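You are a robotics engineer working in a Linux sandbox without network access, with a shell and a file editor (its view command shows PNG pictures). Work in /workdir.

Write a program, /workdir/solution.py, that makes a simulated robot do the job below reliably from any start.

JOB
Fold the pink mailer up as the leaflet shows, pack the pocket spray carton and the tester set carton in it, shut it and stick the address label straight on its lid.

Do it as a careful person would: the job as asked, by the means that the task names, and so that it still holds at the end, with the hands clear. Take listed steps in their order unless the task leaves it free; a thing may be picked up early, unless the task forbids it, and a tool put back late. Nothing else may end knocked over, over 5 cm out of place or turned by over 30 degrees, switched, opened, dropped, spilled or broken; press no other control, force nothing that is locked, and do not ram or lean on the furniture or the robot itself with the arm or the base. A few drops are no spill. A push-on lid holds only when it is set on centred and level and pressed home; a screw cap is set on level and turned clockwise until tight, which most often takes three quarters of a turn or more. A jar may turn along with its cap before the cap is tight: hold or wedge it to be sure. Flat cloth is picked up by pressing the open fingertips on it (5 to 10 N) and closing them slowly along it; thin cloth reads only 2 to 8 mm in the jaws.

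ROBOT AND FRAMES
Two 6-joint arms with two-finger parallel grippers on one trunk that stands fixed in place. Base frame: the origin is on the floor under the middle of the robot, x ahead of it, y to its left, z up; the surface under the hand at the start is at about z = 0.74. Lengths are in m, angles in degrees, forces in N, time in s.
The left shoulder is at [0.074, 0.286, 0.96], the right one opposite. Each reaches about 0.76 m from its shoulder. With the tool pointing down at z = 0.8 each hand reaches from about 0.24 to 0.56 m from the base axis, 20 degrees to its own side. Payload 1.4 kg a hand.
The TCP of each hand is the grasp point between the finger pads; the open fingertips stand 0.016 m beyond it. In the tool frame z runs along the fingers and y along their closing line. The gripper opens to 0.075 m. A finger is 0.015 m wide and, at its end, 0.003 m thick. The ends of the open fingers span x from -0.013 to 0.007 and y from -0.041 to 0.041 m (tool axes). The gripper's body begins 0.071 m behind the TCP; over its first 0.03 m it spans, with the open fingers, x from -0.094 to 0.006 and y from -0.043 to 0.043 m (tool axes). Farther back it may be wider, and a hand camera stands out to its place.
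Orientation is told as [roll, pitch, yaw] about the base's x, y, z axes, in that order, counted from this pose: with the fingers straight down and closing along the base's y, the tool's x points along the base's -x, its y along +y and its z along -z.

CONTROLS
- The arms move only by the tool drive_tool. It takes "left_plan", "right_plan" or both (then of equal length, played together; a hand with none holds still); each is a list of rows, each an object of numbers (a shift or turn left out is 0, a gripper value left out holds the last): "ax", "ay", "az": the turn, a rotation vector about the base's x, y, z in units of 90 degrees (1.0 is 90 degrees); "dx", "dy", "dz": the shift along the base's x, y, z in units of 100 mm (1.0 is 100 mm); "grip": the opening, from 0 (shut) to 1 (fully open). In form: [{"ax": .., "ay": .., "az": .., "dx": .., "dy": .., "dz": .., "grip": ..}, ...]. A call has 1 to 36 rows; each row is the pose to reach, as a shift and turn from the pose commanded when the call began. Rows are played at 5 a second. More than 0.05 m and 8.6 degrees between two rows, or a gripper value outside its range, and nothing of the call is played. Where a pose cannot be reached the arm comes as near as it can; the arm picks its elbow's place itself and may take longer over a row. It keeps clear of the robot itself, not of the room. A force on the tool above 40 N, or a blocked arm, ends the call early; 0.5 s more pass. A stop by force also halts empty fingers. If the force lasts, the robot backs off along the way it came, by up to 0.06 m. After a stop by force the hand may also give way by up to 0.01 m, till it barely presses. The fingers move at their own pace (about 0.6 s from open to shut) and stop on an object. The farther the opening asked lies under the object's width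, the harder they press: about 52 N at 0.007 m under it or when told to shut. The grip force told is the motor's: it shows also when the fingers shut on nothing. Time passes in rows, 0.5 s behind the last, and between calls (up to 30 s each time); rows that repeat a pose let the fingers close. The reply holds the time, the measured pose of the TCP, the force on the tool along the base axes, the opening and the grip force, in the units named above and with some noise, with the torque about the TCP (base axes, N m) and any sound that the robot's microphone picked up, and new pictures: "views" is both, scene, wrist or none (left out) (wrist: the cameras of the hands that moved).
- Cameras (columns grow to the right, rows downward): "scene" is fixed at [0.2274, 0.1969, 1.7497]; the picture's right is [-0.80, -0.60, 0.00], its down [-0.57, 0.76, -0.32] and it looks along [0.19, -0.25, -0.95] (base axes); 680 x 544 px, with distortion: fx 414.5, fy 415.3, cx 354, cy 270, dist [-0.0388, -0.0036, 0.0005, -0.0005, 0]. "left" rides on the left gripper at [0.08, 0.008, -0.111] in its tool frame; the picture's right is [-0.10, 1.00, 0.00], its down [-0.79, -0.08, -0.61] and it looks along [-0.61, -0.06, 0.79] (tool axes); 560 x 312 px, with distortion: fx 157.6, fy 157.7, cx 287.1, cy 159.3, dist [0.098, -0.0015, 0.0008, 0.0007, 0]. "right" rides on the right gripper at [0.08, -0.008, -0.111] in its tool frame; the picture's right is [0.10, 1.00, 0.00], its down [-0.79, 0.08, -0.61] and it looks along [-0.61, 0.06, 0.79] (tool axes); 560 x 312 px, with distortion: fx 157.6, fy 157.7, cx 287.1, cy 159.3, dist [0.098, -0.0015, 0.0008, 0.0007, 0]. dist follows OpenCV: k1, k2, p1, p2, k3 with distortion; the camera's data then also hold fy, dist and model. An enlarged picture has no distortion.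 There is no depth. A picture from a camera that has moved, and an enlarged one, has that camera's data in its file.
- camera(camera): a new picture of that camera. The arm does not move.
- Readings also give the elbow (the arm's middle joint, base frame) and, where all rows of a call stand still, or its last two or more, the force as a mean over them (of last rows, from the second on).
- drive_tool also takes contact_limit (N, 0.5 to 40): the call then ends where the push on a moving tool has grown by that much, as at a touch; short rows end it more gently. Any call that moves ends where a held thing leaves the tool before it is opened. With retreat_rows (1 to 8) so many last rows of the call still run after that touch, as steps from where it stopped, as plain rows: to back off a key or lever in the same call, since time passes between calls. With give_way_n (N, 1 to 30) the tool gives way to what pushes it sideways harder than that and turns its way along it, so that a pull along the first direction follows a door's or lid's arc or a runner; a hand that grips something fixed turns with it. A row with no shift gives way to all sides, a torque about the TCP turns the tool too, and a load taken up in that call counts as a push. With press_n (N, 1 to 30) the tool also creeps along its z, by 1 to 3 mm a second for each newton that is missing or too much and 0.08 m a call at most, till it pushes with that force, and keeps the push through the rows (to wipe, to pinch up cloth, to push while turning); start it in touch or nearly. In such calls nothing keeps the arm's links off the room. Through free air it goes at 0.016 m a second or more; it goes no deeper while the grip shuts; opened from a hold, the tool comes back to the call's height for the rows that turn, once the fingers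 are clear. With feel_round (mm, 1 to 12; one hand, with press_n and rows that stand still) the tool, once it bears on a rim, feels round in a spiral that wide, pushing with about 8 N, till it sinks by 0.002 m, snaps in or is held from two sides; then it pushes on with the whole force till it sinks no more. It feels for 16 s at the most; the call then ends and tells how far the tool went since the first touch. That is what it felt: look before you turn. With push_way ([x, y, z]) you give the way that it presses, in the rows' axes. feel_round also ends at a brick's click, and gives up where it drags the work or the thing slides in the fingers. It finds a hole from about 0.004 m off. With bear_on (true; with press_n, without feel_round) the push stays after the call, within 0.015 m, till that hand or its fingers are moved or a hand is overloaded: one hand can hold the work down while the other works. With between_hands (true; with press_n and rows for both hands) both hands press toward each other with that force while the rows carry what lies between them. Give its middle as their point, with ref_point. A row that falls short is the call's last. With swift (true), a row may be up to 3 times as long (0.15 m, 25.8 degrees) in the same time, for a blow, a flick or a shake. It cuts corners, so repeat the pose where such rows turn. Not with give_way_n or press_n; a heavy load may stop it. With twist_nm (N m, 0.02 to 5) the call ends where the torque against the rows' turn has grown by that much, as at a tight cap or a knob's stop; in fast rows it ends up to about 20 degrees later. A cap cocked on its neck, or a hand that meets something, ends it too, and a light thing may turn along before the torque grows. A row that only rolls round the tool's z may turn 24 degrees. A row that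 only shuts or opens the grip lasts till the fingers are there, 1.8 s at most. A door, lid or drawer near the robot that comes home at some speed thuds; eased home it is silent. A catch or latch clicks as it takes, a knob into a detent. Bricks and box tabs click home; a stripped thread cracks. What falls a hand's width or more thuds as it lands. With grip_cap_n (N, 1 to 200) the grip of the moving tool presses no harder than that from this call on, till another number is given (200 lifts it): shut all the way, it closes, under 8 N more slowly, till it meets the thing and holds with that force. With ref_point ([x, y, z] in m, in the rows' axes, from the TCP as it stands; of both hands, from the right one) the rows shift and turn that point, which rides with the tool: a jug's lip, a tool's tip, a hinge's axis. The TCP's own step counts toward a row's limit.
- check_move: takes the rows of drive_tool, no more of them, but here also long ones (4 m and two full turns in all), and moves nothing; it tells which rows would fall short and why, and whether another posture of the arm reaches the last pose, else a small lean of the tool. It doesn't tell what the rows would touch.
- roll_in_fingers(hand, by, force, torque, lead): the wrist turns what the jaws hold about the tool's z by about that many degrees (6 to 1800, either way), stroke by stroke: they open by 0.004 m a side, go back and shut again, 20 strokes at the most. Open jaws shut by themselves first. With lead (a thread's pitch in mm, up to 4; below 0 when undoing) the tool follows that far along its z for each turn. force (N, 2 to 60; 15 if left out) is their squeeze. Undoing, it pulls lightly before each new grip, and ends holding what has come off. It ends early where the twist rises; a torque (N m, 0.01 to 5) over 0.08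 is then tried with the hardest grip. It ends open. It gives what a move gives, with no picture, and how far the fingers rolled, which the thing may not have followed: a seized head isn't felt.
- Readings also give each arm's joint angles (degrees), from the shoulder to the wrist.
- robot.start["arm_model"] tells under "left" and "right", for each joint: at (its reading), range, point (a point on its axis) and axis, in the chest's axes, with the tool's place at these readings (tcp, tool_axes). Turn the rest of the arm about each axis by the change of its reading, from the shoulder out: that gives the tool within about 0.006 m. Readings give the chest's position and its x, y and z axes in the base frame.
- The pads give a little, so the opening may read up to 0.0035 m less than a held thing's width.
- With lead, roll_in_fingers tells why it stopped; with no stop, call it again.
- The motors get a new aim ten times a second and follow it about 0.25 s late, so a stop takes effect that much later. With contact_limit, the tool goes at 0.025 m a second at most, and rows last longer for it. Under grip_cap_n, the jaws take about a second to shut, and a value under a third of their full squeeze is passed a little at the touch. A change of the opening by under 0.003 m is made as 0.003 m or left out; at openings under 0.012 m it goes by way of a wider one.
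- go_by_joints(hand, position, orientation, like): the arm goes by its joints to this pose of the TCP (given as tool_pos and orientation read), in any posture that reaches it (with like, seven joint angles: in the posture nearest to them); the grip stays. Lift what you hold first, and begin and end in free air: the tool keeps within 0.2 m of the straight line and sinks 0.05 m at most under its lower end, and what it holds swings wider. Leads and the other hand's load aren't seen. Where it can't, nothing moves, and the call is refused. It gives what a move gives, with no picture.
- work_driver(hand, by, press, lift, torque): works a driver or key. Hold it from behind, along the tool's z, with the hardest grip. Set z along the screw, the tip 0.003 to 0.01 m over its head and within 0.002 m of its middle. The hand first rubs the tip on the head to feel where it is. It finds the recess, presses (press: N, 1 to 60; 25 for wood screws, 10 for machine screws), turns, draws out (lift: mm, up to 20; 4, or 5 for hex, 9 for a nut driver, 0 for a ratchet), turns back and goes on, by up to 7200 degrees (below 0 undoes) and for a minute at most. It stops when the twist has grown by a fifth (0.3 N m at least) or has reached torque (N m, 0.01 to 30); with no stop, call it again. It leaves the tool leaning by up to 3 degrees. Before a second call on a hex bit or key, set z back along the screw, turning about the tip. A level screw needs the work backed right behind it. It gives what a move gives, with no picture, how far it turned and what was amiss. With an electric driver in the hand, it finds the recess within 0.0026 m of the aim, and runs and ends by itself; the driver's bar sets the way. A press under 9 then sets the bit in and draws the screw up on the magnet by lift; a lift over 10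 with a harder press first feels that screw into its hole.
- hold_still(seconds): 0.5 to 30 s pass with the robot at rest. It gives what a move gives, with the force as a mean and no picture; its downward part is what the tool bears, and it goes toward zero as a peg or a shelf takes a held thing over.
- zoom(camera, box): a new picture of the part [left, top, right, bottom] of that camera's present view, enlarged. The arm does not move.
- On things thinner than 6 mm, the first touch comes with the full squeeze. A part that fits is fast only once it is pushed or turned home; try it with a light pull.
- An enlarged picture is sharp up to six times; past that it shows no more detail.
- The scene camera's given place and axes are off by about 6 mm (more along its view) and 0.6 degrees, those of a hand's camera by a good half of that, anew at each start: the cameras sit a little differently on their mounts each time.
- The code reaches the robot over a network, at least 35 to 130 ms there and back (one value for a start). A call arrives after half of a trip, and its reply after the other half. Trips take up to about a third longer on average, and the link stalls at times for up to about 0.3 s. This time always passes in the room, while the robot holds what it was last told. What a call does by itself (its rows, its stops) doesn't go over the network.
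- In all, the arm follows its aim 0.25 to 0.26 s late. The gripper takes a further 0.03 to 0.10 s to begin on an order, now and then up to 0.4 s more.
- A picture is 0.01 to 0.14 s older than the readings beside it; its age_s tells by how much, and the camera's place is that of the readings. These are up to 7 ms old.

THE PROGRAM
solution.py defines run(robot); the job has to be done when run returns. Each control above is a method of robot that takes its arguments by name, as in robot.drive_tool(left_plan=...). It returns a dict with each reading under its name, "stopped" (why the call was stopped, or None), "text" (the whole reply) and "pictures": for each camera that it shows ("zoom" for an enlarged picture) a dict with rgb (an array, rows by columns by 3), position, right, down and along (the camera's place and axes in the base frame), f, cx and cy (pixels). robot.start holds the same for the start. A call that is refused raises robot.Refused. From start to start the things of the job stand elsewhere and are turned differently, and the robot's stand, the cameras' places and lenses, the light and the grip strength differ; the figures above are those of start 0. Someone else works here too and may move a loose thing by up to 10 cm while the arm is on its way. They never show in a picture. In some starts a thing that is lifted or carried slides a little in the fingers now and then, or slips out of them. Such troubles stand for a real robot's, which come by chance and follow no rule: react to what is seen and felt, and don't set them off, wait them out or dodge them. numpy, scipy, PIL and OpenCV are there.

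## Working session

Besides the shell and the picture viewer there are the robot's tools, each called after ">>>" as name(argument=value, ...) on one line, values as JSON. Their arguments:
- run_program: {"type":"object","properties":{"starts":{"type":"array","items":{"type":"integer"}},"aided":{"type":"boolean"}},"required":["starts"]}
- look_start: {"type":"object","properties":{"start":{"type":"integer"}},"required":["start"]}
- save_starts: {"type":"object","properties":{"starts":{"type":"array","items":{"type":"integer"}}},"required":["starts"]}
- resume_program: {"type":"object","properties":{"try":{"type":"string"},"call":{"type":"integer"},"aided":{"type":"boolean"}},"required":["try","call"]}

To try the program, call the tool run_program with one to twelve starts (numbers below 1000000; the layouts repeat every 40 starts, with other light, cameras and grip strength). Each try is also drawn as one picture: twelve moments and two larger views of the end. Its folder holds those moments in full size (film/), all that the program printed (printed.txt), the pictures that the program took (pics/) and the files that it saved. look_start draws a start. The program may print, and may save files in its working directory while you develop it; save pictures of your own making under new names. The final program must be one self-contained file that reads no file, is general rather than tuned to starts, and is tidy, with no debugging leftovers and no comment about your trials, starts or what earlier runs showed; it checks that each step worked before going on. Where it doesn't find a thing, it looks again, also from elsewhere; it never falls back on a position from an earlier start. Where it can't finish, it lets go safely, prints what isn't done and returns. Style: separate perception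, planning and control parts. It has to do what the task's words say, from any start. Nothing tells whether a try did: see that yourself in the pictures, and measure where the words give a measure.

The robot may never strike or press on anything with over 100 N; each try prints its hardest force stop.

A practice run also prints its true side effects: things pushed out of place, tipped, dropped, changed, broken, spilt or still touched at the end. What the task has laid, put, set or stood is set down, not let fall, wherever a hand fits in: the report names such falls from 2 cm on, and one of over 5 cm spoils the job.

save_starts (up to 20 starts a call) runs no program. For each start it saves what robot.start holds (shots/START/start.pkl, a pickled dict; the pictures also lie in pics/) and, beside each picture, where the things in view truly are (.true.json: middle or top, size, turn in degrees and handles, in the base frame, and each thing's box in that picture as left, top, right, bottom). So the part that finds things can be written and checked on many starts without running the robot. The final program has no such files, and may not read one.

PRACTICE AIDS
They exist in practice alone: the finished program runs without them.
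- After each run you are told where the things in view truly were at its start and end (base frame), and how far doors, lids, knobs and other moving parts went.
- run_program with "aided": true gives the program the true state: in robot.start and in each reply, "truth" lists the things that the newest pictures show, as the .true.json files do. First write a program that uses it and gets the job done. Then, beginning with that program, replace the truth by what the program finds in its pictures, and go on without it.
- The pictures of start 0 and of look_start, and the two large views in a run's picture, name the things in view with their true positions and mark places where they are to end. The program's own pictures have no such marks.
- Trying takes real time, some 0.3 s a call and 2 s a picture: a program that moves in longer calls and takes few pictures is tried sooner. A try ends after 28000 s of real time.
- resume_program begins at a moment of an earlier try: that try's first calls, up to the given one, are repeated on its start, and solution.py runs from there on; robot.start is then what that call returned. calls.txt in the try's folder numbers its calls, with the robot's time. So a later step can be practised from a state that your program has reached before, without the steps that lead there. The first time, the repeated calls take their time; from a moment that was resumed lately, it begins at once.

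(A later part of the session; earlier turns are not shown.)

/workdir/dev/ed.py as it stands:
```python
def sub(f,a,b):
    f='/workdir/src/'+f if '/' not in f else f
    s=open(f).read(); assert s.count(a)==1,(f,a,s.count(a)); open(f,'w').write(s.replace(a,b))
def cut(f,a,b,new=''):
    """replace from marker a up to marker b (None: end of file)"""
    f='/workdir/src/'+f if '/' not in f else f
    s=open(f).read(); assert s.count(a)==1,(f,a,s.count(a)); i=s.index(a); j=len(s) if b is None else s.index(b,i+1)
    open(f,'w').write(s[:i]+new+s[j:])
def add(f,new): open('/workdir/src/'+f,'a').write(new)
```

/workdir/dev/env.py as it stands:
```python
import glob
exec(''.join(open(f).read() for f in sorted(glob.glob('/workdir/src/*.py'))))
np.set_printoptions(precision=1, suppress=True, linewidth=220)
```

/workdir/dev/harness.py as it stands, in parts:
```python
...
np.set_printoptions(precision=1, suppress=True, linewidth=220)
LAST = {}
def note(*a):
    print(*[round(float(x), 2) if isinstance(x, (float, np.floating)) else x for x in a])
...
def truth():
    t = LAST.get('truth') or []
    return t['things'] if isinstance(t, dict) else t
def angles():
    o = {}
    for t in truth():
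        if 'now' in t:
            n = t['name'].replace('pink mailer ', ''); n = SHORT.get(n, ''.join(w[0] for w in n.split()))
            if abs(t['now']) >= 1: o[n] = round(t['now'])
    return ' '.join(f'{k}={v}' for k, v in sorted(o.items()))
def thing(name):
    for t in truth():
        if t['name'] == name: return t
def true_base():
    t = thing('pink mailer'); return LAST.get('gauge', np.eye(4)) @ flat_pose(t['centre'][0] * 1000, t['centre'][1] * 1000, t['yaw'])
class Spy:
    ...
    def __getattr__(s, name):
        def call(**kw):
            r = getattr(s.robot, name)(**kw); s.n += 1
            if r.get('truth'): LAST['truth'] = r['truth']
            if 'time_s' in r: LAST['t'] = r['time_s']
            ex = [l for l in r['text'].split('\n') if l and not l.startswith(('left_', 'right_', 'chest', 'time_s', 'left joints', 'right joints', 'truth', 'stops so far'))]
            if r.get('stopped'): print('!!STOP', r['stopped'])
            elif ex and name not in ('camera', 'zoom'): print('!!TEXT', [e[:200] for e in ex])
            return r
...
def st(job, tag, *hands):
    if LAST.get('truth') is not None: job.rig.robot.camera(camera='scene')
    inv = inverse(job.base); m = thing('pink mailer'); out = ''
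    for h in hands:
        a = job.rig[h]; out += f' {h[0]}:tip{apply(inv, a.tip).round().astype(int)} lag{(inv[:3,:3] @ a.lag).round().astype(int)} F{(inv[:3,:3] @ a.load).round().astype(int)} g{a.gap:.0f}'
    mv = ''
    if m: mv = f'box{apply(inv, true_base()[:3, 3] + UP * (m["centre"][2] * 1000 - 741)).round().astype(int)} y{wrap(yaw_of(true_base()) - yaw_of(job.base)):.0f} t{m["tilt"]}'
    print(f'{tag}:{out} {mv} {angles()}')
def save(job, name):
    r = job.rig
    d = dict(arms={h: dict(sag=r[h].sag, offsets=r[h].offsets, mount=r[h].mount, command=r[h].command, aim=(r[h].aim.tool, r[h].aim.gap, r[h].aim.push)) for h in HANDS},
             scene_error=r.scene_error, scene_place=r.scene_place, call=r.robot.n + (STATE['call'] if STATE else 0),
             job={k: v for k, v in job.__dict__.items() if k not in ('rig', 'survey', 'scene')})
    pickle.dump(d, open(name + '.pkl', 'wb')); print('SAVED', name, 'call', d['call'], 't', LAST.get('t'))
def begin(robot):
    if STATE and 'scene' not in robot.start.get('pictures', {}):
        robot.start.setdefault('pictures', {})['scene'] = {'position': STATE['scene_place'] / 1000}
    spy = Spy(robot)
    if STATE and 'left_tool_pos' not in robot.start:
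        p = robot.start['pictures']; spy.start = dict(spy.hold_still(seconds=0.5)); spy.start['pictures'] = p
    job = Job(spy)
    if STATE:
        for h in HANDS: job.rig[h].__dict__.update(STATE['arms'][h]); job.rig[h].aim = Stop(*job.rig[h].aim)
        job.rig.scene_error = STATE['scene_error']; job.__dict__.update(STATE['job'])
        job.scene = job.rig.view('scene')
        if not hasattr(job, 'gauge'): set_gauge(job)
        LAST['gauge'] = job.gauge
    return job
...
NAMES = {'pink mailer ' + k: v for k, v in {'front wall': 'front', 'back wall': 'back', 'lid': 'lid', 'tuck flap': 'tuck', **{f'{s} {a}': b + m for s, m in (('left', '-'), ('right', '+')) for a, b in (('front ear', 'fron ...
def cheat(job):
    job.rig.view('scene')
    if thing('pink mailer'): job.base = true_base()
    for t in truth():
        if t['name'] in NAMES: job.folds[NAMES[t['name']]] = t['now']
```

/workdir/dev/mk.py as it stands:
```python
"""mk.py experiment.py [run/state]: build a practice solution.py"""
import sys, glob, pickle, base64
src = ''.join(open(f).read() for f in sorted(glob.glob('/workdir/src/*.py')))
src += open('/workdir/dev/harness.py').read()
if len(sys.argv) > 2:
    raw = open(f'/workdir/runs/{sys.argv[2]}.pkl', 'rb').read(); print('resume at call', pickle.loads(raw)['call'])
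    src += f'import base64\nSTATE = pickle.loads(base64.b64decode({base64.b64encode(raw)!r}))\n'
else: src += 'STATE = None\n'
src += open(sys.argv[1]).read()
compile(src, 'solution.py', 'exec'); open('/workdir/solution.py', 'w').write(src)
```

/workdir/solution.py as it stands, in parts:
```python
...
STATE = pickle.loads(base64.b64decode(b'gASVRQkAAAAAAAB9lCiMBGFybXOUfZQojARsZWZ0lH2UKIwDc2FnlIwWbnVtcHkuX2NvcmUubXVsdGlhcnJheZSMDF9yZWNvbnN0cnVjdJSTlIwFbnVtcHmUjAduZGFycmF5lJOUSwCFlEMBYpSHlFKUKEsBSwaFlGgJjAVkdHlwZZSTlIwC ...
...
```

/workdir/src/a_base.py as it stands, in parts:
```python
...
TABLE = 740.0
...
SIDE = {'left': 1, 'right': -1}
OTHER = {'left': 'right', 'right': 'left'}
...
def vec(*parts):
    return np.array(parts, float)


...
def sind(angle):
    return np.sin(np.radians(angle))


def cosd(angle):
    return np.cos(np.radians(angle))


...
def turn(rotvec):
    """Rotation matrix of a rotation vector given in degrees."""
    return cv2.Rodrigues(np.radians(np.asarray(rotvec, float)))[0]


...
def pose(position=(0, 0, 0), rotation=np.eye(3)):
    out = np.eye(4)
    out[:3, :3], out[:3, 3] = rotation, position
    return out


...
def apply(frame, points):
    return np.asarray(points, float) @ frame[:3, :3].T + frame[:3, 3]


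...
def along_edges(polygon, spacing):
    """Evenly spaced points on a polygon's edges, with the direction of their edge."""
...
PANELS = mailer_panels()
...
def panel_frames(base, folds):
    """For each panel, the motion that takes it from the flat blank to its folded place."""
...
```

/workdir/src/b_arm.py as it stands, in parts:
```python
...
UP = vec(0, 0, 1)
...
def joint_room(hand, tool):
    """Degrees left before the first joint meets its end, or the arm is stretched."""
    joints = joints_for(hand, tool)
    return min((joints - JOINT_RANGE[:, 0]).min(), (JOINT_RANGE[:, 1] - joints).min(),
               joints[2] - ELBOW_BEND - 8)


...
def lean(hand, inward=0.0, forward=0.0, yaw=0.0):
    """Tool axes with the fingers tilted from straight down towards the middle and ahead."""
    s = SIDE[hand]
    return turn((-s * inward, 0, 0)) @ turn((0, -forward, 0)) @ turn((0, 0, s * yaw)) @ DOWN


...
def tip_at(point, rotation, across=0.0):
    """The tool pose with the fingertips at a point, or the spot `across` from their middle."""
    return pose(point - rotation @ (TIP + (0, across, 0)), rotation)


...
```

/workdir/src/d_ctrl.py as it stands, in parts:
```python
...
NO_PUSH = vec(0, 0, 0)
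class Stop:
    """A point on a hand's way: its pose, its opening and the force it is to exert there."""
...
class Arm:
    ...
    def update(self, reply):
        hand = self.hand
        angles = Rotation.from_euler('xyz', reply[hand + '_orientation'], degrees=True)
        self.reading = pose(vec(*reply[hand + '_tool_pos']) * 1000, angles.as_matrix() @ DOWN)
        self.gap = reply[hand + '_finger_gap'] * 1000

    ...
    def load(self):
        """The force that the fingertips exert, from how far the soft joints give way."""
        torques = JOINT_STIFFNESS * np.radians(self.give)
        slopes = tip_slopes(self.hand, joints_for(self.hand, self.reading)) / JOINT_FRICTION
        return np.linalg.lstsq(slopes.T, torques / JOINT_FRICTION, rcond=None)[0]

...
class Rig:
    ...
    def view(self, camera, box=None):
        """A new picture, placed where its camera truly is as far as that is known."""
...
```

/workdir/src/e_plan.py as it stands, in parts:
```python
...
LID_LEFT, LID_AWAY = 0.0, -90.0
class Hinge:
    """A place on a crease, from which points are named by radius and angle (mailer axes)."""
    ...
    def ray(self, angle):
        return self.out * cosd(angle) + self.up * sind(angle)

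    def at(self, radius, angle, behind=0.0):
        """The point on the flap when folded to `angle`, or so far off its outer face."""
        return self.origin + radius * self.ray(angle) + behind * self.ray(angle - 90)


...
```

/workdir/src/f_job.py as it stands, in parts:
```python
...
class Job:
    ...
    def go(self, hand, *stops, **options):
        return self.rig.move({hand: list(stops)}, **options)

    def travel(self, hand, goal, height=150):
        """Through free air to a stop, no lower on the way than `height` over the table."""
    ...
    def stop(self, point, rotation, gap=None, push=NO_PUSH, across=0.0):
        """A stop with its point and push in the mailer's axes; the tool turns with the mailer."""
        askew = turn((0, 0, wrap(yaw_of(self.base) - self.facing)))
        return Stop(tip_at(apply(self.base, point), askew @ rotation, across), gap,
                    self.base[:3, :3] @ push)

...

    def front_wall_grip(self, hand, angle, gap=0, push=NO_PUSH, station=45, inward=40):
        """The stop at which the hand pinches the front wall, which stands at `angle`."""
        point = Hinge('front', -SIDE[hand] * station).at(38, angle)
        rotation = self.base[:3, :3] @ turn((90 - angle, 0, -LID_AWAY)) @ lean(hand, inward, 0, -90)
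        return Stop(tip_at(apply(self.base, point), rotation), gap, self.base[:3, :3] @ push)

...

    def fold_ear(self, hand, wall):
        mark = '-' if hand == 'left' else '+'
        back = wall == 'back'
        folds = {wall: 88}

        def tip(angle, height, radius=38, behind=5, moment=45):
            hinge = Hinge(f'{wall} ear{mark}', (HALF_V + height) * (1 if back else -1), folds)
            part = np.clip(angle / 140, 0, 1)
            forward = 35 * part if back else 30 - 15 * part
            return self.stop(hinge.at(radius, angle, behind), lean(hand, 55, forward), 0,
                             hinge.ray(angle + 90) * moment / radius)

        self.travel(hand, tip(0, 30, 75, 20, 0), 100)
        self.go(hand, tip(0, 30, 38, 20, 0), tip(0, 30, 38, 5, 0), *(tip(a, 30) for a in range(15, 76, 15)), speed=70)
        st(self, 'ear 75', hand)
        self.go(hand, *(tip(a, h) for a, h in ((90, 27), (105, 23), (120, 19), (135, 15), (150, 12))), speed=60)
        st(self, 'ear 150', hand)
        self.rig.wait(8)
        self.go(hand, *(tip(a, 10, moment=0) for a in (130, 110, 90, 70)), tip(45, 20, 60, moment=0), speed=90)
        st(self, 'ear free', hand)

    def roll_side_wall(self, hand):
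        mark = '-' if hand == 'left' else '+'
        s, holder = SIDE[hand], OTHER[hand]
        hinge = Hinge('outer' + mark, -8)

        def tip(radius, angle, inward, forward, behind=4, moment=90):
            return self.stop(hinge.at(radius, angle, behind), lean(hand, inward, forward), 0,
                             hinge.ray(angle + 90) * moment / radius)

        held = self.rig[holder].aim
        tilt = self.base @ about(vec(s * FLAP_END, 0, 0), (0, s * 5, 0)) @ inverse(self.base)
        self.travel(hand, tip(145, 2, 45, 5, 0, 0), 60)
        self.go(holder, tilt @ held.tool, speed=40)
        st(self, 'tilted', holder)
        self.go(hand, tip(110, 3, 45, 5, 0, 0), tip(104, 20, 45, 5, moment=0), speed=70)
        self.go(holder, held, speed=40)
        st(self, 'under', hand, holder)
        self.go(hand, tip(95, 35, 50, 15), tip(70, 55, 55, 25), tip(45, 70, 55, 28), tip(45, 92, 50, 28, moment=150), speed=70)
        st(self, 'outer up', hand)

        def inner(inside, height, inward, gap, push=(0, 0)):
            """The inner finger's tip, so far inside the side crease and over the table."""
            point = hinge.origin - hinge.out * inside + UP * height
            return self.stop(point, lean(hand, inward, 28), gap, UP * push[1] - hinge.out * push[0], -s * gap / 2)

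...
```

>>> resume_program(try="039_start11", call=130, aided=true)

```text
start 11: the program ran to its end; ended at 430 s after 46 calls; force stops 0; side effects: order box front is still touched; picture: runs/042_start11/film.png
truly, at the start (base frame, m): pink mailer middle [0.407, -0.054, 0.741], turned 8.0 degrees; pocket spray carton middle [0.256, 0.326, 0.749], turned 38.0 degrees; pink mailer inside top [0.406, -0.05, 0.742], turned 8.0 degrees; tester set carton middle [0.409, 0.368, 0.748], turned -105.0 degrees; address label middle [0.333, -0.275, 0.815], turned -90.0 degrees; pink mailer left front ear middle [0.313, -0.148, 0.741], turned to -0.0 degrees (shut 90.0, open 0.0); pink mailer left outer wall middle [0.292, -0.071, 0.741], turned to -0.0 degrees (shut 90.0, open 0.0); pink mailer left wall top middle [0.26, -0.076, 0.741], turned to -0.0 degrees (shut 90.0, open 0.0); label feeder middle [0.376, -0.275, 0.777], turned -90.0 degrees; pink mailer left inner wall middle [0.229, -0.08, 0.741], turned to -0.0 degrees (shut 90.0, open 0.0); pink mailer front wall middle [0.419, -0.133, 0.741], turned to -0.0 degrees (shut 90.0, open 0.0); pink mailer left back ear middle [0.29, 0.009, 0.741], turned to 0.0 degrees (shut 90.0, open 0.0); pink mailer left lid wing middle [0.286, 0.09, 0.741], turned to 0.0 degrees (shut 90.0, open 0.0); pink mailer tuck flap middle [0.373, 0.179, 0.741], turned to -0.0 degrees (shut 90.0, open 0.0); pink mailer lid middle [0.384, 0.104, 0.741], turned to -0.0 degrees (shut 90.0, open 0.0); pink mailer back wall middle [0.395, 0.026, 0.741], turned to -0.0 degrees (shut 90.0, open 0.0)
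truly, at the end (base frame, m): pink mailer middle [0.413, 0.023, 0.745], turned -87.0 degrees; pocket spray carton middle [0.256, 0.326, 0.749], turned 38.0 degrees; pink mailer inside top [0.417, 0.024, 0.746], turned -87.0 degrees; tester set carton middle [0.409, 0.368, 0.748], turned -105.0 degrees; pink mailer left inner wall middle [0.407, 0.12, 0.813], turned to 67.9 degrees (shut 90.0, open 0.0); pink mailer right front ear middle [0.367, -0.087, 0.768], turned to -0.9 degrees (shut 90.0, open 0.0); pink mailer front wall middle [0.362, 0.019, 0.774], turned to 90.4 degrees (shut 90.0, open 0.0); pink mailer left front ear middle [0.379, 0.105, 0.776], turned to 89.2 degrees (shut 90.0, open 0.0); pink mailer left wall top middle [0.406, 0.145, 0.798], turned to 33.9 degrees (shut 90.0, open 0.0); pink mailer left outer wall middle [0.407, 0.128, 0.772], turned to 50.9 degrees (shut 90.0, open 0.0); pink mailer right outer wall middle [0.419, -0.093, 0.741], turned to 2.4 degrees (shut 90.0, open 0.0); pink mailer left back ear middle [0.446, 0.108, 0.782], turned to 89.3 degrees (shut 90.0, open 0.0); pink mailer left lid wing middle [0.492, 0.122, 0.853], turned to 0.4 degrees (shut 90.0, open 0.0); pink mailer right wall top middle [0.42, -0.125, 0.741], turned to 1.1 degrees (shut 90.0, open 0.0); pink mailer right back ear middle [0.478, -0.081, 0.767], turned to -0.9 degrees (shut 90.0, open 0.0); pink mailer back wall middle [0.473, 0.025, 0.773], turned to 72.2 degrees (shut 90.0, open 0.0)
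truly, parts that move: pink mailer left front ear turns from 90 (shut) to 0 (open) degrees: -0 at the start, -1 to 150.2 on the way, 89.2 at the end; pink mailer left outer wall turns from 90 (shut) to 0 (open) degrees: -0 at the start, -0 to 90.5 on the way, 50.9 at the end; pink mailer left wall top turns from 90 (shut) to 0 (open) degrees: -0 at the start, -0 to 65.6 on the way, 33.9 at the end; pink mailer left inner wall turns from 90 (shut) to 0 (open) degrees: -0 at the start, -0 to 125.8 on the way, 67.9 at the end; pink mailer front wall turns from 90 (shut) to 0 (open) degrees: -0 at the start, -0 to 91 on the way, 90.4 at the end; pink mailer left back ear turns from 90 (shut) to 0 (open) degrees: 0 at the start, -1 to 153.8 on the way, 89.3 at the end; pink mailer left lid wing turns from 90 (shut) to 0 (open) degrees: 0 at the start, 0 to 0.5 on the way, 0.4 at the end; pink mailer tuck flap turns from 90 (shut) to 0 (open) degrees: -0 at the start, -0 to 1.1 on the way, 1 at the end
[417.7  11.4 740. ] -89.28760626320876 -90.0 [('label feeder', [0.376, -0.275, 0.777])]
pinched: r:tip[ 44 -54  39] lag[1 2 0] F[-1  1 -5] g2 box[ 0 -3  1] y0 t0 B=77 F=90 T=1 lbe=-1 lfe=-1 rbe=-1 rfe=-1
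ear 75: l:tip[-98  16  30] lag[-1  1  2] F[ 1 -1  0] g0 box[ 0 -3  0] y0 t0 B=90 F=90 lbe=70 lfe=-1 rbe=-1 rfe=-1
ear 150: l:tip[-54  30  16] lag[ 0 -2 -2] F[ 1  1 -1] g0 box[ 0 -3  0] y0 t0 B=72 F=90 lbe=154 lfe=-1 rbe=-1 rfe=-1
ear free: l:tip[-129   10   22] lag[-1  3  0] F[0 1 0] g0 box[ 0 -3  0] y0 t0 B=72 F=90 lbe=91 lfe=-1 rbe=-1 rfe=-1
ear 75: l:tip[-98 -18  33] lag[ 0  1 -1] F[2 1 0] g0 box[ 0 -3  0] y0 t0 B=72 F=90 lbe=91 lfe=70 rbe=-1 rfe=-1
ear 150: l:tip[-53 -32  15] lag[-1  4 -2] F[ 1  0 -1] g0 box[ 0 -3  0] y0 t0 B=72 F=90 lbe=91 lfe=150 rbe=-1 rfe=-1
ear free: l:tip[-128  -13   20] lag[-2  0  2] F[-2  0  1] g0 box[ 0 -3  0] y0 t0 B=72 F=90 lbe=91 lfe=89 rbe=-1
SAVED ears call 152 t 406.1
tilted: r:tip[ 52 -58  46] lag[-3  6  7] F[0 1 2] g2 box[ 3 -7  9] y0 t5 B=72 F=88 lfe=89 rbe=-1 row=2
under: l:tip[-189   -6   29] lag[ 3 -2  3] F[ 0 -1  1] g0 r:tip[ 53 -58  37] lag[-8  6  1] F[-5  3 -7] g2 box[ 9 -6  0] y0 t0 B=72 F=91 lbe=91 lfe=89 liw=7 low=11 lwt=8
outer up: l:tip[-84  -9  47] lag[-6  1 -1] F[ 1 -1  1] g0 box[ 9 -5  0] y-1 t0 B=72 F=91 lbe=91 lfe=89 low=87
top: l:tip[-72 -11  96] lag[-3  3 -2] F[ 2  1 -1] g0 box[ 9 -5  0] y-1 t0 B=72 F=91 lbe=91 lfe=90 liw=6 low=90 lwt=8
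level: l:tip[-67  -8  60] lag[-7  0 -3] F[ 0  0 -2] g54 box[ 9 -5  0] y-1 t0 B=72 F=91 lbe=96 lfe=89 liw=15 low=89 lwt=66
down: l:tip[-67  -3  31] lag[-10  -5 -10] F[-1  1 -5] g29 box[ 9 -5  0] y-1 t0 B=72 F=91 lbe=89 lfe=89 liw=97 low=89 lwt=51
shut: l:tip[-77  -2  28] lag[-7 -6 -9] F[ 0  1 -4] g7 box[ 9 -5  0] y-1 t0 B=72 F=91 lbe=90 lfe=90 liw=126 low=90 lwt=52
open: l:tip[-72  -1  30] lag[-12  -7 -11] F[-1  1 -4] g23 box[ 7 -4  0] y-1 t0 B=73 F=90 lbe=89 lfe=89 liw=113 low=90 lwt=42
off: l:tip[-75 -31  89] lag[ 1 -5  1] F[ 0 -2  1] g25 box[ 0 -8  4] y1 t2 B=72 F=90 lbe=89 lfe=89 liw=68 low=51 lwt=34 row=2
SAVED left call 176 t 429.5
```

View /workdir/runs/042_start11/snaps.png

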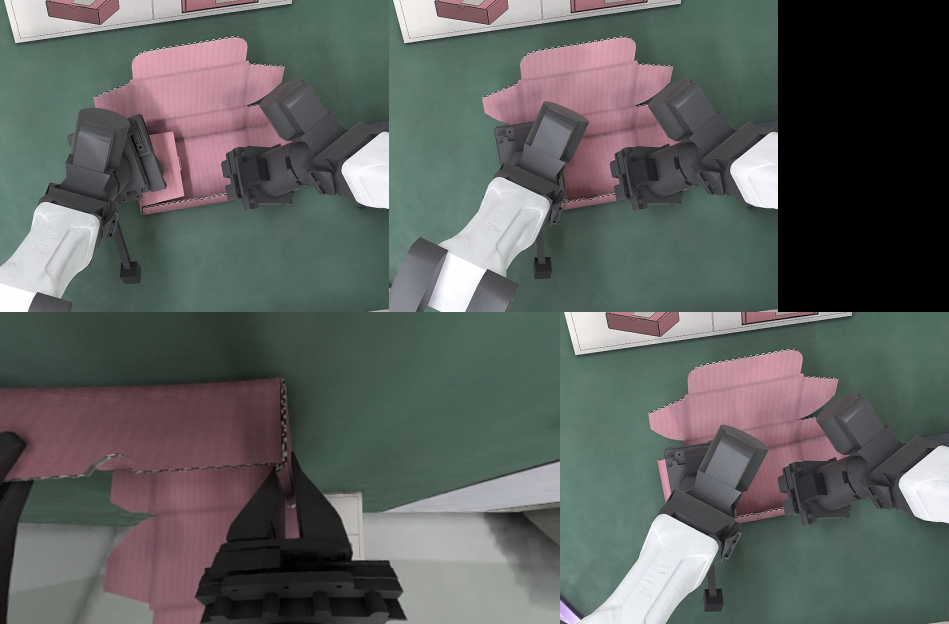

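```bash
cd /workdir; cat >> dev/harness.py <<'EOF'
def hand_cloud(gap):
    out = {}
    poly = np.array([(6.5,16),(-5,16),(-20,0),(-52,-34),(-70,-42),(-94,-49),(-94,-61),(6.5,-61)], np.float32)
    xz = np.vstack([along_edges(poly.astype(float), 4)[0], poly, [(x, z) for x in range(-92, 7, 6) for z in range(-60, 16, 6) if cv2.pointPolygonTest(poly, (x, z), False) > 0]])
    th = np.interp(16 - xz[:, 1], [0, 10, 20, 32, 42, 52, 56], [3, 5.5, 8, 13, 19, 27, 30])
    f = np.vstack([np.stack([xz[:, 0], s * (gap / 2 + t), xz[:, 1]], 1) for s in (1, -1) for t in (th * 0, th)])
    out['tip'] = f[f[:, 2] > -8]; out['fing'] = f[f[:, 2] <= -8]
    def box(lo, hi):
        g = np.stack(np.meshgrid(*[np.linspace(a, b, int((b - a) / 7) + 2) for a, b in zip(lo, hi)]), -1).reshape(-1, 3)
        return g[((g == lo) | (g == hi)).any(1)]
    w = max(43, gap / 2 + 28)
    out['carr'] = box(np.array([-94, -w, -84.]), np.array([6.5, w, -61.]))
    out['motor'] = np.array([(-44 + 28.5 * cosd(a), 28.5 * sind(a), z) for a in range(0, 360, 15) for z in range(-138, -83, 6)])
    out['wrist'] = box(np.array([-80, -45, -200.]), np.array([-8, 45, -138.]))
    out['cam'] = np.vstack([box(np.array([70, -20, -135.]), np.array([102, 20, -103.])), np.linspace((6, 0, -95), (80, 0, -125), 12)])
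    return out
def card_cloud(base, folds):
    fr = panel_frames(base, folds); out = {}
    for n, p in PANELS.items():
        o = p.outline; poly = o[:, :2].astype(np.float32)
        g = [(u, v, 0.8) for u in np.arange(o[:, 0].min(), o[:, 0].max(), 3) for v in np.arange(o[:, 1].min(), o[:, 1].max(), 3) if cv2.pointPolygonTest(poly, (u, v), False) >= 0]
        out[n] = apply(fr[n], np.vstack([along_edges(o, 2)[0], g]))
    return out
def clear(job, hand, tool=None, gap=None, folds=None, limit=6, other=True, base=None):
    from scipy.spatial import cKDTree
    a = job.rig[hand]; tool = a.tool if tool is None else tool
    if folds is None: folds = {NAMES[t['name']]: t['now'] for t in truth() if t['name'] in NAMES}; folds = {**job.folds, **folds}; base = true_base() if thing('pink mailer') else job.base
    things = card_cloud(job.base if base is None else base, folds)
    if other: o = job.rig[OTHER[hand]]; things['HAND'] = apply(o.tool, np.vstack(list(hand_cloud(o.gap).values())))
    trees = {n: cKDTree(p) for n, p in things.items()}; out = []
    for part, pts in hand_cloud(a.gap if gap is None else gap).items():
        pts = apply(tool, pts)
        if part != 'tip' and pts[:, 2].min() < TABLE + limit: out.append(f'{part}/table {pts[:, 2].min() - TABLE:.0f}')
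        for n, t in trees.items():
            d = t.query(pts, distance_upper_bound=30)[0].min()
            if d < (limit if n != 'HAND' else 20) and (part != 'tip' or n == 'HAND'): out.append(f'{part}/{n} {d:.0f}')
    return ', '.join(out)
EOF
cat > /tmp/e.py <<'EOF'
exec(open('/workdir/dev/ed.py').read())
sub('/workdir/dev/harness.py', "    print(f'{tag}:{out} {mv} {angles()}')", "    near = clear(job, hands[0]) if hands and LAST.get('truth') else ''\n    print(f'{tag}:{out} {mv} {angles()}' + (f' [{near}]' if near else ''))")
cut('f_job.py', '    def front_wall_grip(self', '    def fold_ear(', '''    def wall_grip(self, hand, wall, angle, gap=0, push=NO_PUSH):
        """The stop at which the hand pinches the front wall, or the lid over the back wall."""
        station, radius, inward, tilt = {'front': (45, 38, 40, 90 - angle),
                                         'back': (25, 150, 12, angle - 90)}[wall]
        point = Hinge(wall, -SIDE[hand] * station).at(radius, angle)
        rotation = self.base[:3, :3] @ turn((tilt, 0, -LID_AWAY)) @ lean(hand, inward, 0, -90)
        return Stop(tip_at(apply(self.base, point), rotation), gap, self.base[:3, :3] @ push)

    def pinch(self, hand, wall):
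        """Take hold of a standing wall and keep it upright."""
        start = self.folds[wall]
        grip = self.wall_grip(hand, wall, start, 40)
        above = pose(Hinge(wall).ray(start) @ self.base[:3, :3].T * (45 if wall == 'front' else 85))
        self.travel(hand, Stop(above @ grip.tool, 40), 150 if wall == 'front' else 250)
        self.go(hand, grip, speed=80)
        self.go(hand, self.wall_grip(hand, wall, 90, 40), speed=60)
        self.go(hand, Stop(gap=0), Stop(gap=0), Stop(gap=0), self.wall_grip(hand, wall, 90, push=UP * -5))
        st(self, 'pinched', hand)

    def let_go(self, hand, rise):
        tool = self.rig[hand].tool
        self.go(hand, tool, Stop(gap=44), Stop(gap=44), Stop(gap=44), pose(UP * rise) @ tool, speed=100)

''')
sub('f_job.py', "hinge = Hinge('outer' + mark, -8)", "hinge = Hinge('outer' + mark, -10)")
sub('f_job.py', """        self.go(holder, held, speed=40)
""", """        self.go(holder, pose(UP * 3) @ held.tool, held.tool, held, speed=40)
""")
EOF
python3 /tmp/e.py; cat > dev/x5.py <<'EOF'
def run(robot):
    job = begin(robot); rig = job.rig
    job.let_go('right', 50); st(job, 'free', 'right')
    cheat(job)
    job.pinch('right', 'back')
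    save(job, 'ears')
    job.roll_side_wall('left')
    save(job, 'left')
EOF
python3 dev/mk.py dev/x5.py 042_start11/ears
```

```text
resume at call 152
```

>>> resume_program(try="042_start11", call=152, aided=true)

```text
start 11: the program ran to its end; ended at 441 s after 33 calls; force stops 0; side effects: none; picture: runs/043_start11/film.png
truly, at the start (base frame, m): pink mailer middle [0.407, -0.054, 0.741], turned 8.0 degrees; pocket spray carton middle [0.256, 0.326, 0.749], turned 38.0 degrees; pink mailer inside top [0.406, -0.05, 0.742], turned 8.0 degrees; tester set carton middle [0.409, 0.368, 0.748], turned -105.0 degrees; address label middle [0.333, -0.275, 0.815], turned -90.0 degrees; pink mailer left front ear middle [0.313, -0.148, 0.741], turned to -0.0 degrees (shut 90.0, open 0.0); pink mailer left outer wall middle [0.292, -0.071, 0.741], turned to -0.0 degrees (shut 90.0, open 0.0); pink mailer left wall top middle [0.26, -0.076, 0.741], turned to -0.0 degrees (shut 90.0, open 0.0); label feeder middle [0.376, -0.275, 0.777], turned -90.0 degrees; pink mailer left inner wall middle [0.229, -0.08, 0.741], turned to -0.0 degrees (shut 90.0, open 0.0); pink mailer front wall middle [0.419, -0.133, 0.741], turned to -0.0 degrees (shut 90.0, open 0.0); pink mailer left back ear middle [0.29, 0.009, 0.741], turned to 0.0 degrees (shut 90.0, open 0.0); pink mailer left lid wing middle [0.286, 0.09, 0.741], turned to 0.0 degrees (shut 90.0, open 0.0); pink mailer tuck flap middle [0.373, 0.179, 0.741], turned to -0.0 degrees (shut 90.0, open 0.0); pink mailer lid middle [0.384, 0.104, 0.741], turned to -0.0 degrees (shut 90.0, open 0.0); pink mailer back wall middle [0.395, 0.026, 0.741], turned to -0.0 degrees (shut 90.0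, open 0.0)
truly, at the end (base frame, m): pink mailer middle [0.419, 0.017, 0.741], turned -87.0 degrees; pocket spray carton middle [0.256, 0.326, 0.749], turned 38.0 degrees; pink mailer inside top [0.423, 0.017, 0.742], turned -87.0 degrees; tester set carton middle [0.409, 0.368, 0.748], turned -105.0 degrees; pink mailer lid middle [0.506, 0.021, 0.843], turned to -0.5 degrees (shut 90.0, open 0.0); pink mailer tuck flap middle [0.531, 0.022, 0.915], turned to 0.8 degrees (shut 90.0, open 0.0); pink mailer left front ear middle [0.383, 0.1, 0.771], turned to 89.2 degrees (shut 90.0, open 0.0); pink mailer right lid wing middle [0.511, -0.078, 0.844], turned to 0.3 degrees (shut 90.0, open 0.0); pink mailer left outer wall middle [0.413, 0.133, 0.741], turned to 0.1 degrees (shut 90.0, open 0.0); pink mailer left back ear middle [0.454, 0.102, 0.775], turned to 91.3 degrees (shut 90.0, open 0.0); pink mailer left wall top middle [0.412, 0.165, 0.741], turned to -0.0 degrees (shut 90.0, open 0.0); pink mailer back wall middle [0.48, 0.02, 0.769], turned to 70.8 degrees (shut 90.0, open 0.0); pink mailer front wall middle [0.365, 0.014, 0.77], turned to 84.4 degrees (shut 90.0, open 0.0); pink mailer left lid wing middle [0.502, 0.12, 0.844], turned to 0.5 degrees (shut 90.0, open 0.0); pink mailer left inner wall middle [0.41, 0.196, 0.741], turned to -0.0 degrees (shut 90.0, open 0.0); pink mailer right back ear middle [0.485, -0.087, 0.767], turned to -1.0 degrees (shut 90.0, open 0.0)
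truly, parts that move: pink mailer left front ear turns from 90 (shut) to 0 (open) degrees: -0 at the start, -1 to 150.2 on the way, 89.2 at the end; pink mailer left outer wall turns from 90 (shut) to 0 (open) degrees: -0 at the start, -0 to 0.9 on the way, 0.1 at the end; pink mailer left wall top turns from 90 (shut) to 0 (open) degrees: -0 at the start, -0 to -0 on the way, -0 at the end; pink mailer left inner wall turns from 90 (shut) to 0 (open) degrees: -0 at the start, -0 to -0 on the way, -0 at the end; pink mailer front wall turns from 90 (shut) to 0 (open) degrees: -0 at the start, -0 to 90.3 on the way, 84.4 at the end; pink mailer left back ear turns from 90 (shut) to 0 (open) degrees: 0 at the start, -1 to 153.8 on the way, 91.3 at the end; pink mailer left lid wing turns from 90 (shut) to 0 (open) degrees: 0 at the start, 0 to 0.5 on the way, 0.5 at the end; pink mailer tuck flap turns from 90 (shut) to 0 (open) degrees: -0 at the start, -0 to 1 on the way, 0.8 at the end
free: r:tip[ 47 -59  83] lag[-2  4  4] F[-1  1  1] g44 box[ 0 -3  0] y0 t0 F=84 lbe=91 lfe=89 rbe=-1
!!TEXT ["right hand out of reach, approached as far as the arm can: row 13 (row 13: the arm can't take that pose from this posture; short by 0.007 m and 6.0 degrees)"]
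!!TEXT ["right hand out of reach, approached as far as the arm can: row 1 (row 1: the arm can't take that pose from this posture; short by 0.011 m and 4.0 degrees)"]
pinched: r:tip[ 27  50 138] lag[-2  1 12] F[-1  1 -1] g0 box[0 0 0] y0 t0 B=71 F=84 lbe=91 lfe=89
SAVED ears call 161 t 418.3
tilted: r:tip[ 37  55 169] lag[ 2 -4 -3] F[0 0 0] g0 box[0 0 0] y0 t0 B=71 lbe=91 lfe=89 rbe=-1
under: l:tip[-186  -11   30] lag[0 1 3] F[0 0 1] g0 r:tip[ 27  49 140] lag[-2  2 11] F[-1  1  0] g0 box[6 1 0] y1 t0 B=71 lbe=91 lfe=89 rbe=-1
outer up: l:tip[-81 -15  48] lag[-8  5 -2] F[1 0 0] g0 box[6 1 0] y1 t0 B=71 F=84 lbe=91 lfe=89
top: l:tip[-67 -16  95] lag[-8  6  0] F[-1  0  2] g0 box[6 1 0] y1 t0 B=71 F=84 lbe=91 lfe=89
level: l:tip[-76 -19  48] lag[2 9 9] F[ 0 -1  1] g54 box[6 1 0] y1 t0 B=71 F=84 lbe=91 lfe=89
!!TEXT ['left hand out of reach, approached as far as the arm can: row 2 (row 2: the arm would meet the other arm; short by 0.006 m and 3.0 degrees)']
down: l:tip[-80 -21  39] lag[0 0 0] F[ 0 -1  1] g48 box[6 1 0] y1 t0 B=71 F=84 lbe=91 lfe=89
!!TEXT ['left hand out of reach, approached as far as the arm can: row 1 (row 1: the arm would meet the other arm; short by 0.006 m and 3.0 degrees)']
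shut: l:tip[-80 -21  39] lag[0 0 0] F[ 0 -1  1] g27 box[6 1 0] y1 t0 B=71 F=84 lbe=91 lfe=89
open: l:tip[-81 -21  37] lag[1 0 2] F[ 0 -1  1] g24 box[6 1 0] y1 t0 B=71 F=84 lbe=91 lfe=89 [fing/front ear- 4]
off: l:tip[-98 -51  93] lag[0 0 4] F[-1 -2  3] g24 box[6 1 0] y1 t0 B=71 F=84 lbe=91 lfe=89
SAVED left call 185 t 440.8
```

```bash
cd /workdir; cat > /tmp/e.py <<'EOF'
exec(open('/workdir/dev/ed.py').read())
cut('f_job.py', '    def wall_grip(self', '    def let_go(', '''    def wall_grip(self, hand, wall, angle, gap=0, push=NO_PUSH):
        """The stop at which the hand pinches the front wall, or the lid over the back wall."""
        station, radius = {'front': (45, 38), 'back': (50, 138)}[wall]
        point = Hinge(wall, -SIDE[hand] * station).at(radius, angle)
        return self.stop(point, lean(hand, 40, 0, -90), gap, push)

    def pinch(self, hand, wall):
        """Take hold of a standing wall and keep it upright."""
        grip = self.wall_grip(hand, wall, self.folds[wall] - 2, 60)
        above = pose(UP * (45 if wall == 'front' else 95))
        self.travel(hand, Stop(above @ grip.tool, 60), 150 if wall == 'front' else 250)
        self.go(hand, grip, speed=80)
        self.go(hand, self.wall_grip(hand, wall, 90, 30), speed=60)
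        self.go(hand, Stop(gap=0), Stop(gap=0), Stop(gap=0), self.wall_grip(hand, wall, 90, push=UP * -5))
        st(self, 'pinched', hand)

''')
EOF
python3 /tmp/e.py; python3 dev/mk.py dev/x5.py 042_start11/ears;python3 - <<'EOF'
exec(open('/workdir/dev/env.py').read())
for z in (878, 973):
  for x in (450,480,510,540):
    print(z,x,[round(joint_room('right',tip_at(vec(x,-50+y,z),lean('right',40,0,-90)))) for y in (-100,-50,0,50,100)], [round(joint_room('right',tip_at(vec(x,-50+y,z),lean('right',40,12,-90)))) for y in (-100,-50,0,50,100)])
EOF
```

```text
resume at call 152
878 450 [37, 42, 46, 48, 48] [51, 56, 60, 63, 66]
878 480 [33, 37, 41, 42, 39] [50, 55, 59, 62, 59]
878 510 [27, 32, 34, 35, 22] [49, 55, 58, 58, 49]
878 540 [20, 24, 25, 13, -8] [48, 51, 53, 47, 36]
973 450 [16, 21, 25, 27, 26] [38, 43, 46, 47, 46]
973 480 [11, 16, 19, 20, 7] [35, 40, 42, 43, 41]
973 510 [4, 8, 9, -8, -8] [32, 36, 38, 38, 27]
973 540 [-11, -8, -8, -8, -8] [27, 31, 32, 23, -3]
```

>>> resume_program(try="042_start11", call=152, aided=true)

```text
start 11: the program ran to its end; ended at 443 s after 33 calls; force stops 0; side effects: none; picture: runs/044_start11/film.png
truly, at the start (base frame, m): pink mailer middle [0.407, -0.054, 0.741], turned 8.0 degrees; pocket spray carton middle [0.256, 0.326, 0.749], turned 38.0 degrees; pink mailer inside top [0.406, -0.05, 0.742], turned 8.0 degrees; tester set carton middle [0.409, 0.368, 0.748], turned -105.0 degrees; address label middle [0.333, -0.275, 0.815], turned -90.0 degrees; pink mailer left front ear middle [0.313, -0.148, 0.741], turned to -0.0 degrees (shut 90.0, open 0.0); pink mailer left outer wall middle [0.292, -0.071, 0.741], turned to -0.0 degrees (shut 90.0, open 0.0); pink mailer left wall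 top middle [0.26, -0.076, 0.741], turned to -0.0 degrees (shut 90.0, open 0.0); label feeder middle [0.376, -0.275, 0.777], turned -90.0 degrees; pink mailer left inner wall middle [0.229, -0.08, 0.741], turned to -0.0 degrees (shut 90.0, open 0.0); pink mailer front wall middle [0.419, -0.133, 0.741], turned to -0.0 degrees (shut 90.0, open 0.0); pink mailer left back ear middle [0.29, 0.009, 0.741], turned to 0.0 degrees (shut 90.0, open 0.0); pink mailer left lid wing middle [0.286, 0.09, 0.741], turned to 0.0 degrees (shut 90.0, open 0.0); pink mailer tuck flap middle [0.373, 0.179, 0.741], turned to -0.0 degrees (shut 90.0, open 0.0); pink mailer lid middle [0.384, 0.104, 0.741], turned to -0.0 degrees (shut 90.0, open 0.0); pink mailer back wall middle [0.395, 0.026, 0.741], turned to -0.0 degrees (shut 90.0, open 0.0)
truly, at the end (base frame, m): pink mailer middle [0.407, 0.021, 0.741], turned -89.0 degrees; pocket spray carton middle [0.256, 0.326, 0.749], turned 38.0 degrees; pink mailer inside top [0.411, 0.021, 0.742], turned -89.0 degrees; tester set carton middle [0.409, 0.368, 0.748], turned -105.0 degrees; address label middle [0.333, -0.275, 0.815], turned -90.0 degrees; pink mailer right lid wing middle [0.497, -0.076, 0.844], turned to 0.3 degrees (shut 90.0, open 0.0); pink mailer left front ear middle [0.373, 0.105, 0.771], turned to 88.4 degrees (shut 90.0, open 0.0); pink mailer lid middle [0.495, 0.023, 0.843], turned to -0.6 degrees (shut 90.0, open 0.0); pink mailer left back ear middle [0.445, 0.106, 0.775], turned to 91.3 degrees (shut 90.0, open 0.0); pink mailer left outer wall middle [0.405, 0.138, 0.741], turned to 0.0 degrees (shut 90.0, open 0.0); pink mailer tuck flap middle [0.521, 0.024, 0.914], turned to 0.9 degrees (shut 90.0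, open 0.0); pink mailer front wall middle [0.353, 0.02, 0.77], turned to 83.9 degrees (shut 90.0, open 0.0); pink mailer right back ear middle [0.47, -0.084, 0.767], turned to -1.0 degrees (shut 90.0, open 0.0); pink mailer left wall top middle [0.404, 0.17, 0.741], turned to -0.0 degrees (shut 90.0, open 0.0); pink mailer back wall middle [0.468, 0.022, 0.769], turned to 70.5 degrees (shut 90.0, open 0.0); pink mailer left lid wing middle [0.493, 0.122, 0.844], turned to 0.4 degrees (shut 90.0, open 0.0)
truly, parts that move: pink mailer left front ear turns from 90 (shut) to 0 (open) degrees: -0 at the start, -0 to 93.6 on the way, 88.4 at the end; pink mailer left outer wall turns from 90 (shut) to 0 (open) degrees: -0 at the start, -0 to 0.8 on the way, 0 at the end; pink mailer left wall top turns from 90 (shut) to 0 (open) degrees: -0 at the start, -0 to -0 on the way, -0 at the end; pink mailer left inner wall turns from 90 (shut) to 0 (open) degrees: -0 at the start, -0 to -0 on the way, 0 at the end; pink mailer front wall turns from 90 (shut) to 0 (open) degrees: -0 at the start, -0 to 90.3 on the way, 83.9 at the end; pink mailer left back ear turns from 90 (shut) to 0 (open) degrees: 0 at the start, 0 to 91.4 on the way, 91.3 at the end; pink mailer left lid wing turns from 90 (shut) to 0 (open) degrees: 0 at the start, 0 to 0.5 on the way, 0.4 at the end; pink mailer tuck flap turns from 90 (shut) to 0 (open) degrees: -0 at the start, -0 to 1 on the way, 0.9 at the end
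free: r:tip[ 46 -59  83] lag[-2  4  5] F[-1  1  1] g44 box[ 0 -3  0] y0 t0 F=84 lbe=91 lfe=89 rbe=-1
pinched: r:tip[ 64  43 119] lag[-14   8  20] F[-1 -1 -1] g0 box[ -5 -12   0] y-2 t0 B=70 lbe=91 lfe=89 rbe=-1
SAVED ears call 161 t 417.7
tilted: r:tip[ 64  51 149] lag[-1  0  3] F[0 0 1] g0 box[ -5 -12   0] y-2 t0 B=70 lbe=91 lfe=89 rbe=-1
under: l:tip[-188  -12   31] lag[2 2 1] F[ 1 -1  0] g0 r:tip[ 62  40 117] lag[-12  11  21] F[-1  0 -1] g0 box[  1 -11   0] y-1 t0 B=70 lbe=91 lfe=89 rbe=-1
outer up: l:tip[-81 -17  48] lag[-8  7 -2] F[1 1 0] g0 box[  2 -11   0] y-1 t0 F=84 lbe=91 lfe=94 rbe=-1
top: l:tip[-69 -16  94] lag[-6  6  1] F[0 0 1] g0 box[  2 -11   0] y-1 t0 B=70 F=84 lbe=91 lfe=89 rbe=-1
level: l:tip[-79 -22  47] lag[ 5 12 10] F[1 1 0] g54 box[  2 -11   0] y-1 t0 F=84 lbe=91 lfe=89 rbe=-1
down: l:tip[-83 -14  18] lag[6 4 3] F[ 1  1 -1] g29 box[  2 -11   0] y-1 t0 B=70 F=84 lbe=91 lfe=89 rbe=-1
shut: l:tip[-86 -10  17] lag[2 0 2] F[ 0 -1  1] g1 box[  2 -11   0] y-1 t0 B=70 F=84 lbe=91 lfe=88 rbe=-1 [fing/front ear- 1]
open: l:tip[-86 -10  17] lag[2 0 2] F[ 0 -1  1] g24 box[  2 -11   0] y-1 t0 B=70 F=84 lbe=91 lfe=88 rbe=-1
off: l:tip[-88 -41  73] lag[ 3 -1  6] F[ 0 -2  3] g24 box[  2 -11   0] y-1 t0 B=70 F=84 lbe=91 lfe=88 rbe=-1
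SAVED left call 185 t 442.2
```

```bash
cd /workdir; cat runs/044_start11/calls.txt | sed -n 150,165p | cut -c1-150; ls runs/044_start11/film | head -20; python3 - <<'EOF'
import pickle
d=pickle.load(open('/workdir/runs/044_start11/ears.pkl','rb')); print(d['job']['folds'])
EOF
```

```text
150 404.2 s hold_still
151 406.1 s drive_tool
152 406.3 s camera
153 406.5 s camera
154 409.3 s drive_tool
155 409.4 s camera
156 409.7 s camera
157 412.6 s drive_tool
158 414.5 s drive_tool
159 415.8 s drive_tool
160 417.7 s drive_tool
161 417.8 s camera
162 420.6 s drive_tool
163 422.0 s drive_tool
164 422.1 s camera
165 424.1 s drive_tool
00_406s.png
01_406s.png
02_409s.png
03_410s.png
04_418s.png
05_426s.png
06_429s.png
07_433s.png
08_436s.png
09_439s.png
10_442s.png
11_443s.png
{'tuck': 1.1, 'wing-': 0.5, 'lid': -0.2, 'wing+': 0.3, 'back': 79.8, 'back ear-': 91.4, 'front': 84.5, 'front ear-': 89.1, 'outer-': 0.6, 'top-': -0.0, 'inner-': -0.0, 'inner+': -0.0, 'top+': -0.0, 'front ear+': -0.9, 'outer+': 0.2, 'back ear+': -1.0}
```

```bash
cd /workdir; cat > /tmp/e.py <<'EOF'
exec(open('/workdir/dev/ed.py').read())
H='/workdir/dev/harness.py'
sub(H, "            if r.get('truth'): LAST['truth'] = r['truth']\n", "            if r.get('truth'):\n                LAST['truth'] = r['truth']; KNOWN.update({NAMES[t['name']]: t['now'] for t in truth() if t['name'] in NAMES})\n")
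sub(H, "LAST = {}\n", "LAST = {}; KNOWN = {}\n")
sub(H, "    for t in truth():\n        if t['name'] in NAMES: job.folds[NAMES[t['name']]] = t['now']\n", "    job.folds.update(KNOWN)\n")
sub(H, "scene_error=r.scene_error, ", "known=KNOWN, scene_error=r.scene_error, ")
sub(H, "        job.scene = job.rig.view('scene')\n", "        KNOWN.update(STATE.get('known', {})); job.scene = job.rig.view('scene')\n")
sub(H, "folds = {NAMES[t['name']]: t['now'] for t in truth() if t['name'] in NAMES}; folds = {**job.folds, **folds}; base", "folds = {**job.folds, **KNOWN}; base")
sub('f_job.py', "return self.stop(point, lean(hand, 40, 0, -90), gap, push)", "return self.stop(point, lean(hand, 40, 0, -90), gap, push)")
EOF
python3 /tmp/e.py; cat > dev/x5.py <<'EOF'
def run(robot):
    job = begin(robot); rig = job.rig
    job.let_go('right', 50); st(job, 'free', 'right')
    cheat(job); job.folds['back'] = 72
    job.pinch('right', 'back')
    save(job, 'ears')
    job.roll_side_wall('left')
    save(job, 'left')
EOF
python3 dev/mk.py dev/x5.py 042_start11/ears
```

```text
resume at call 152
```

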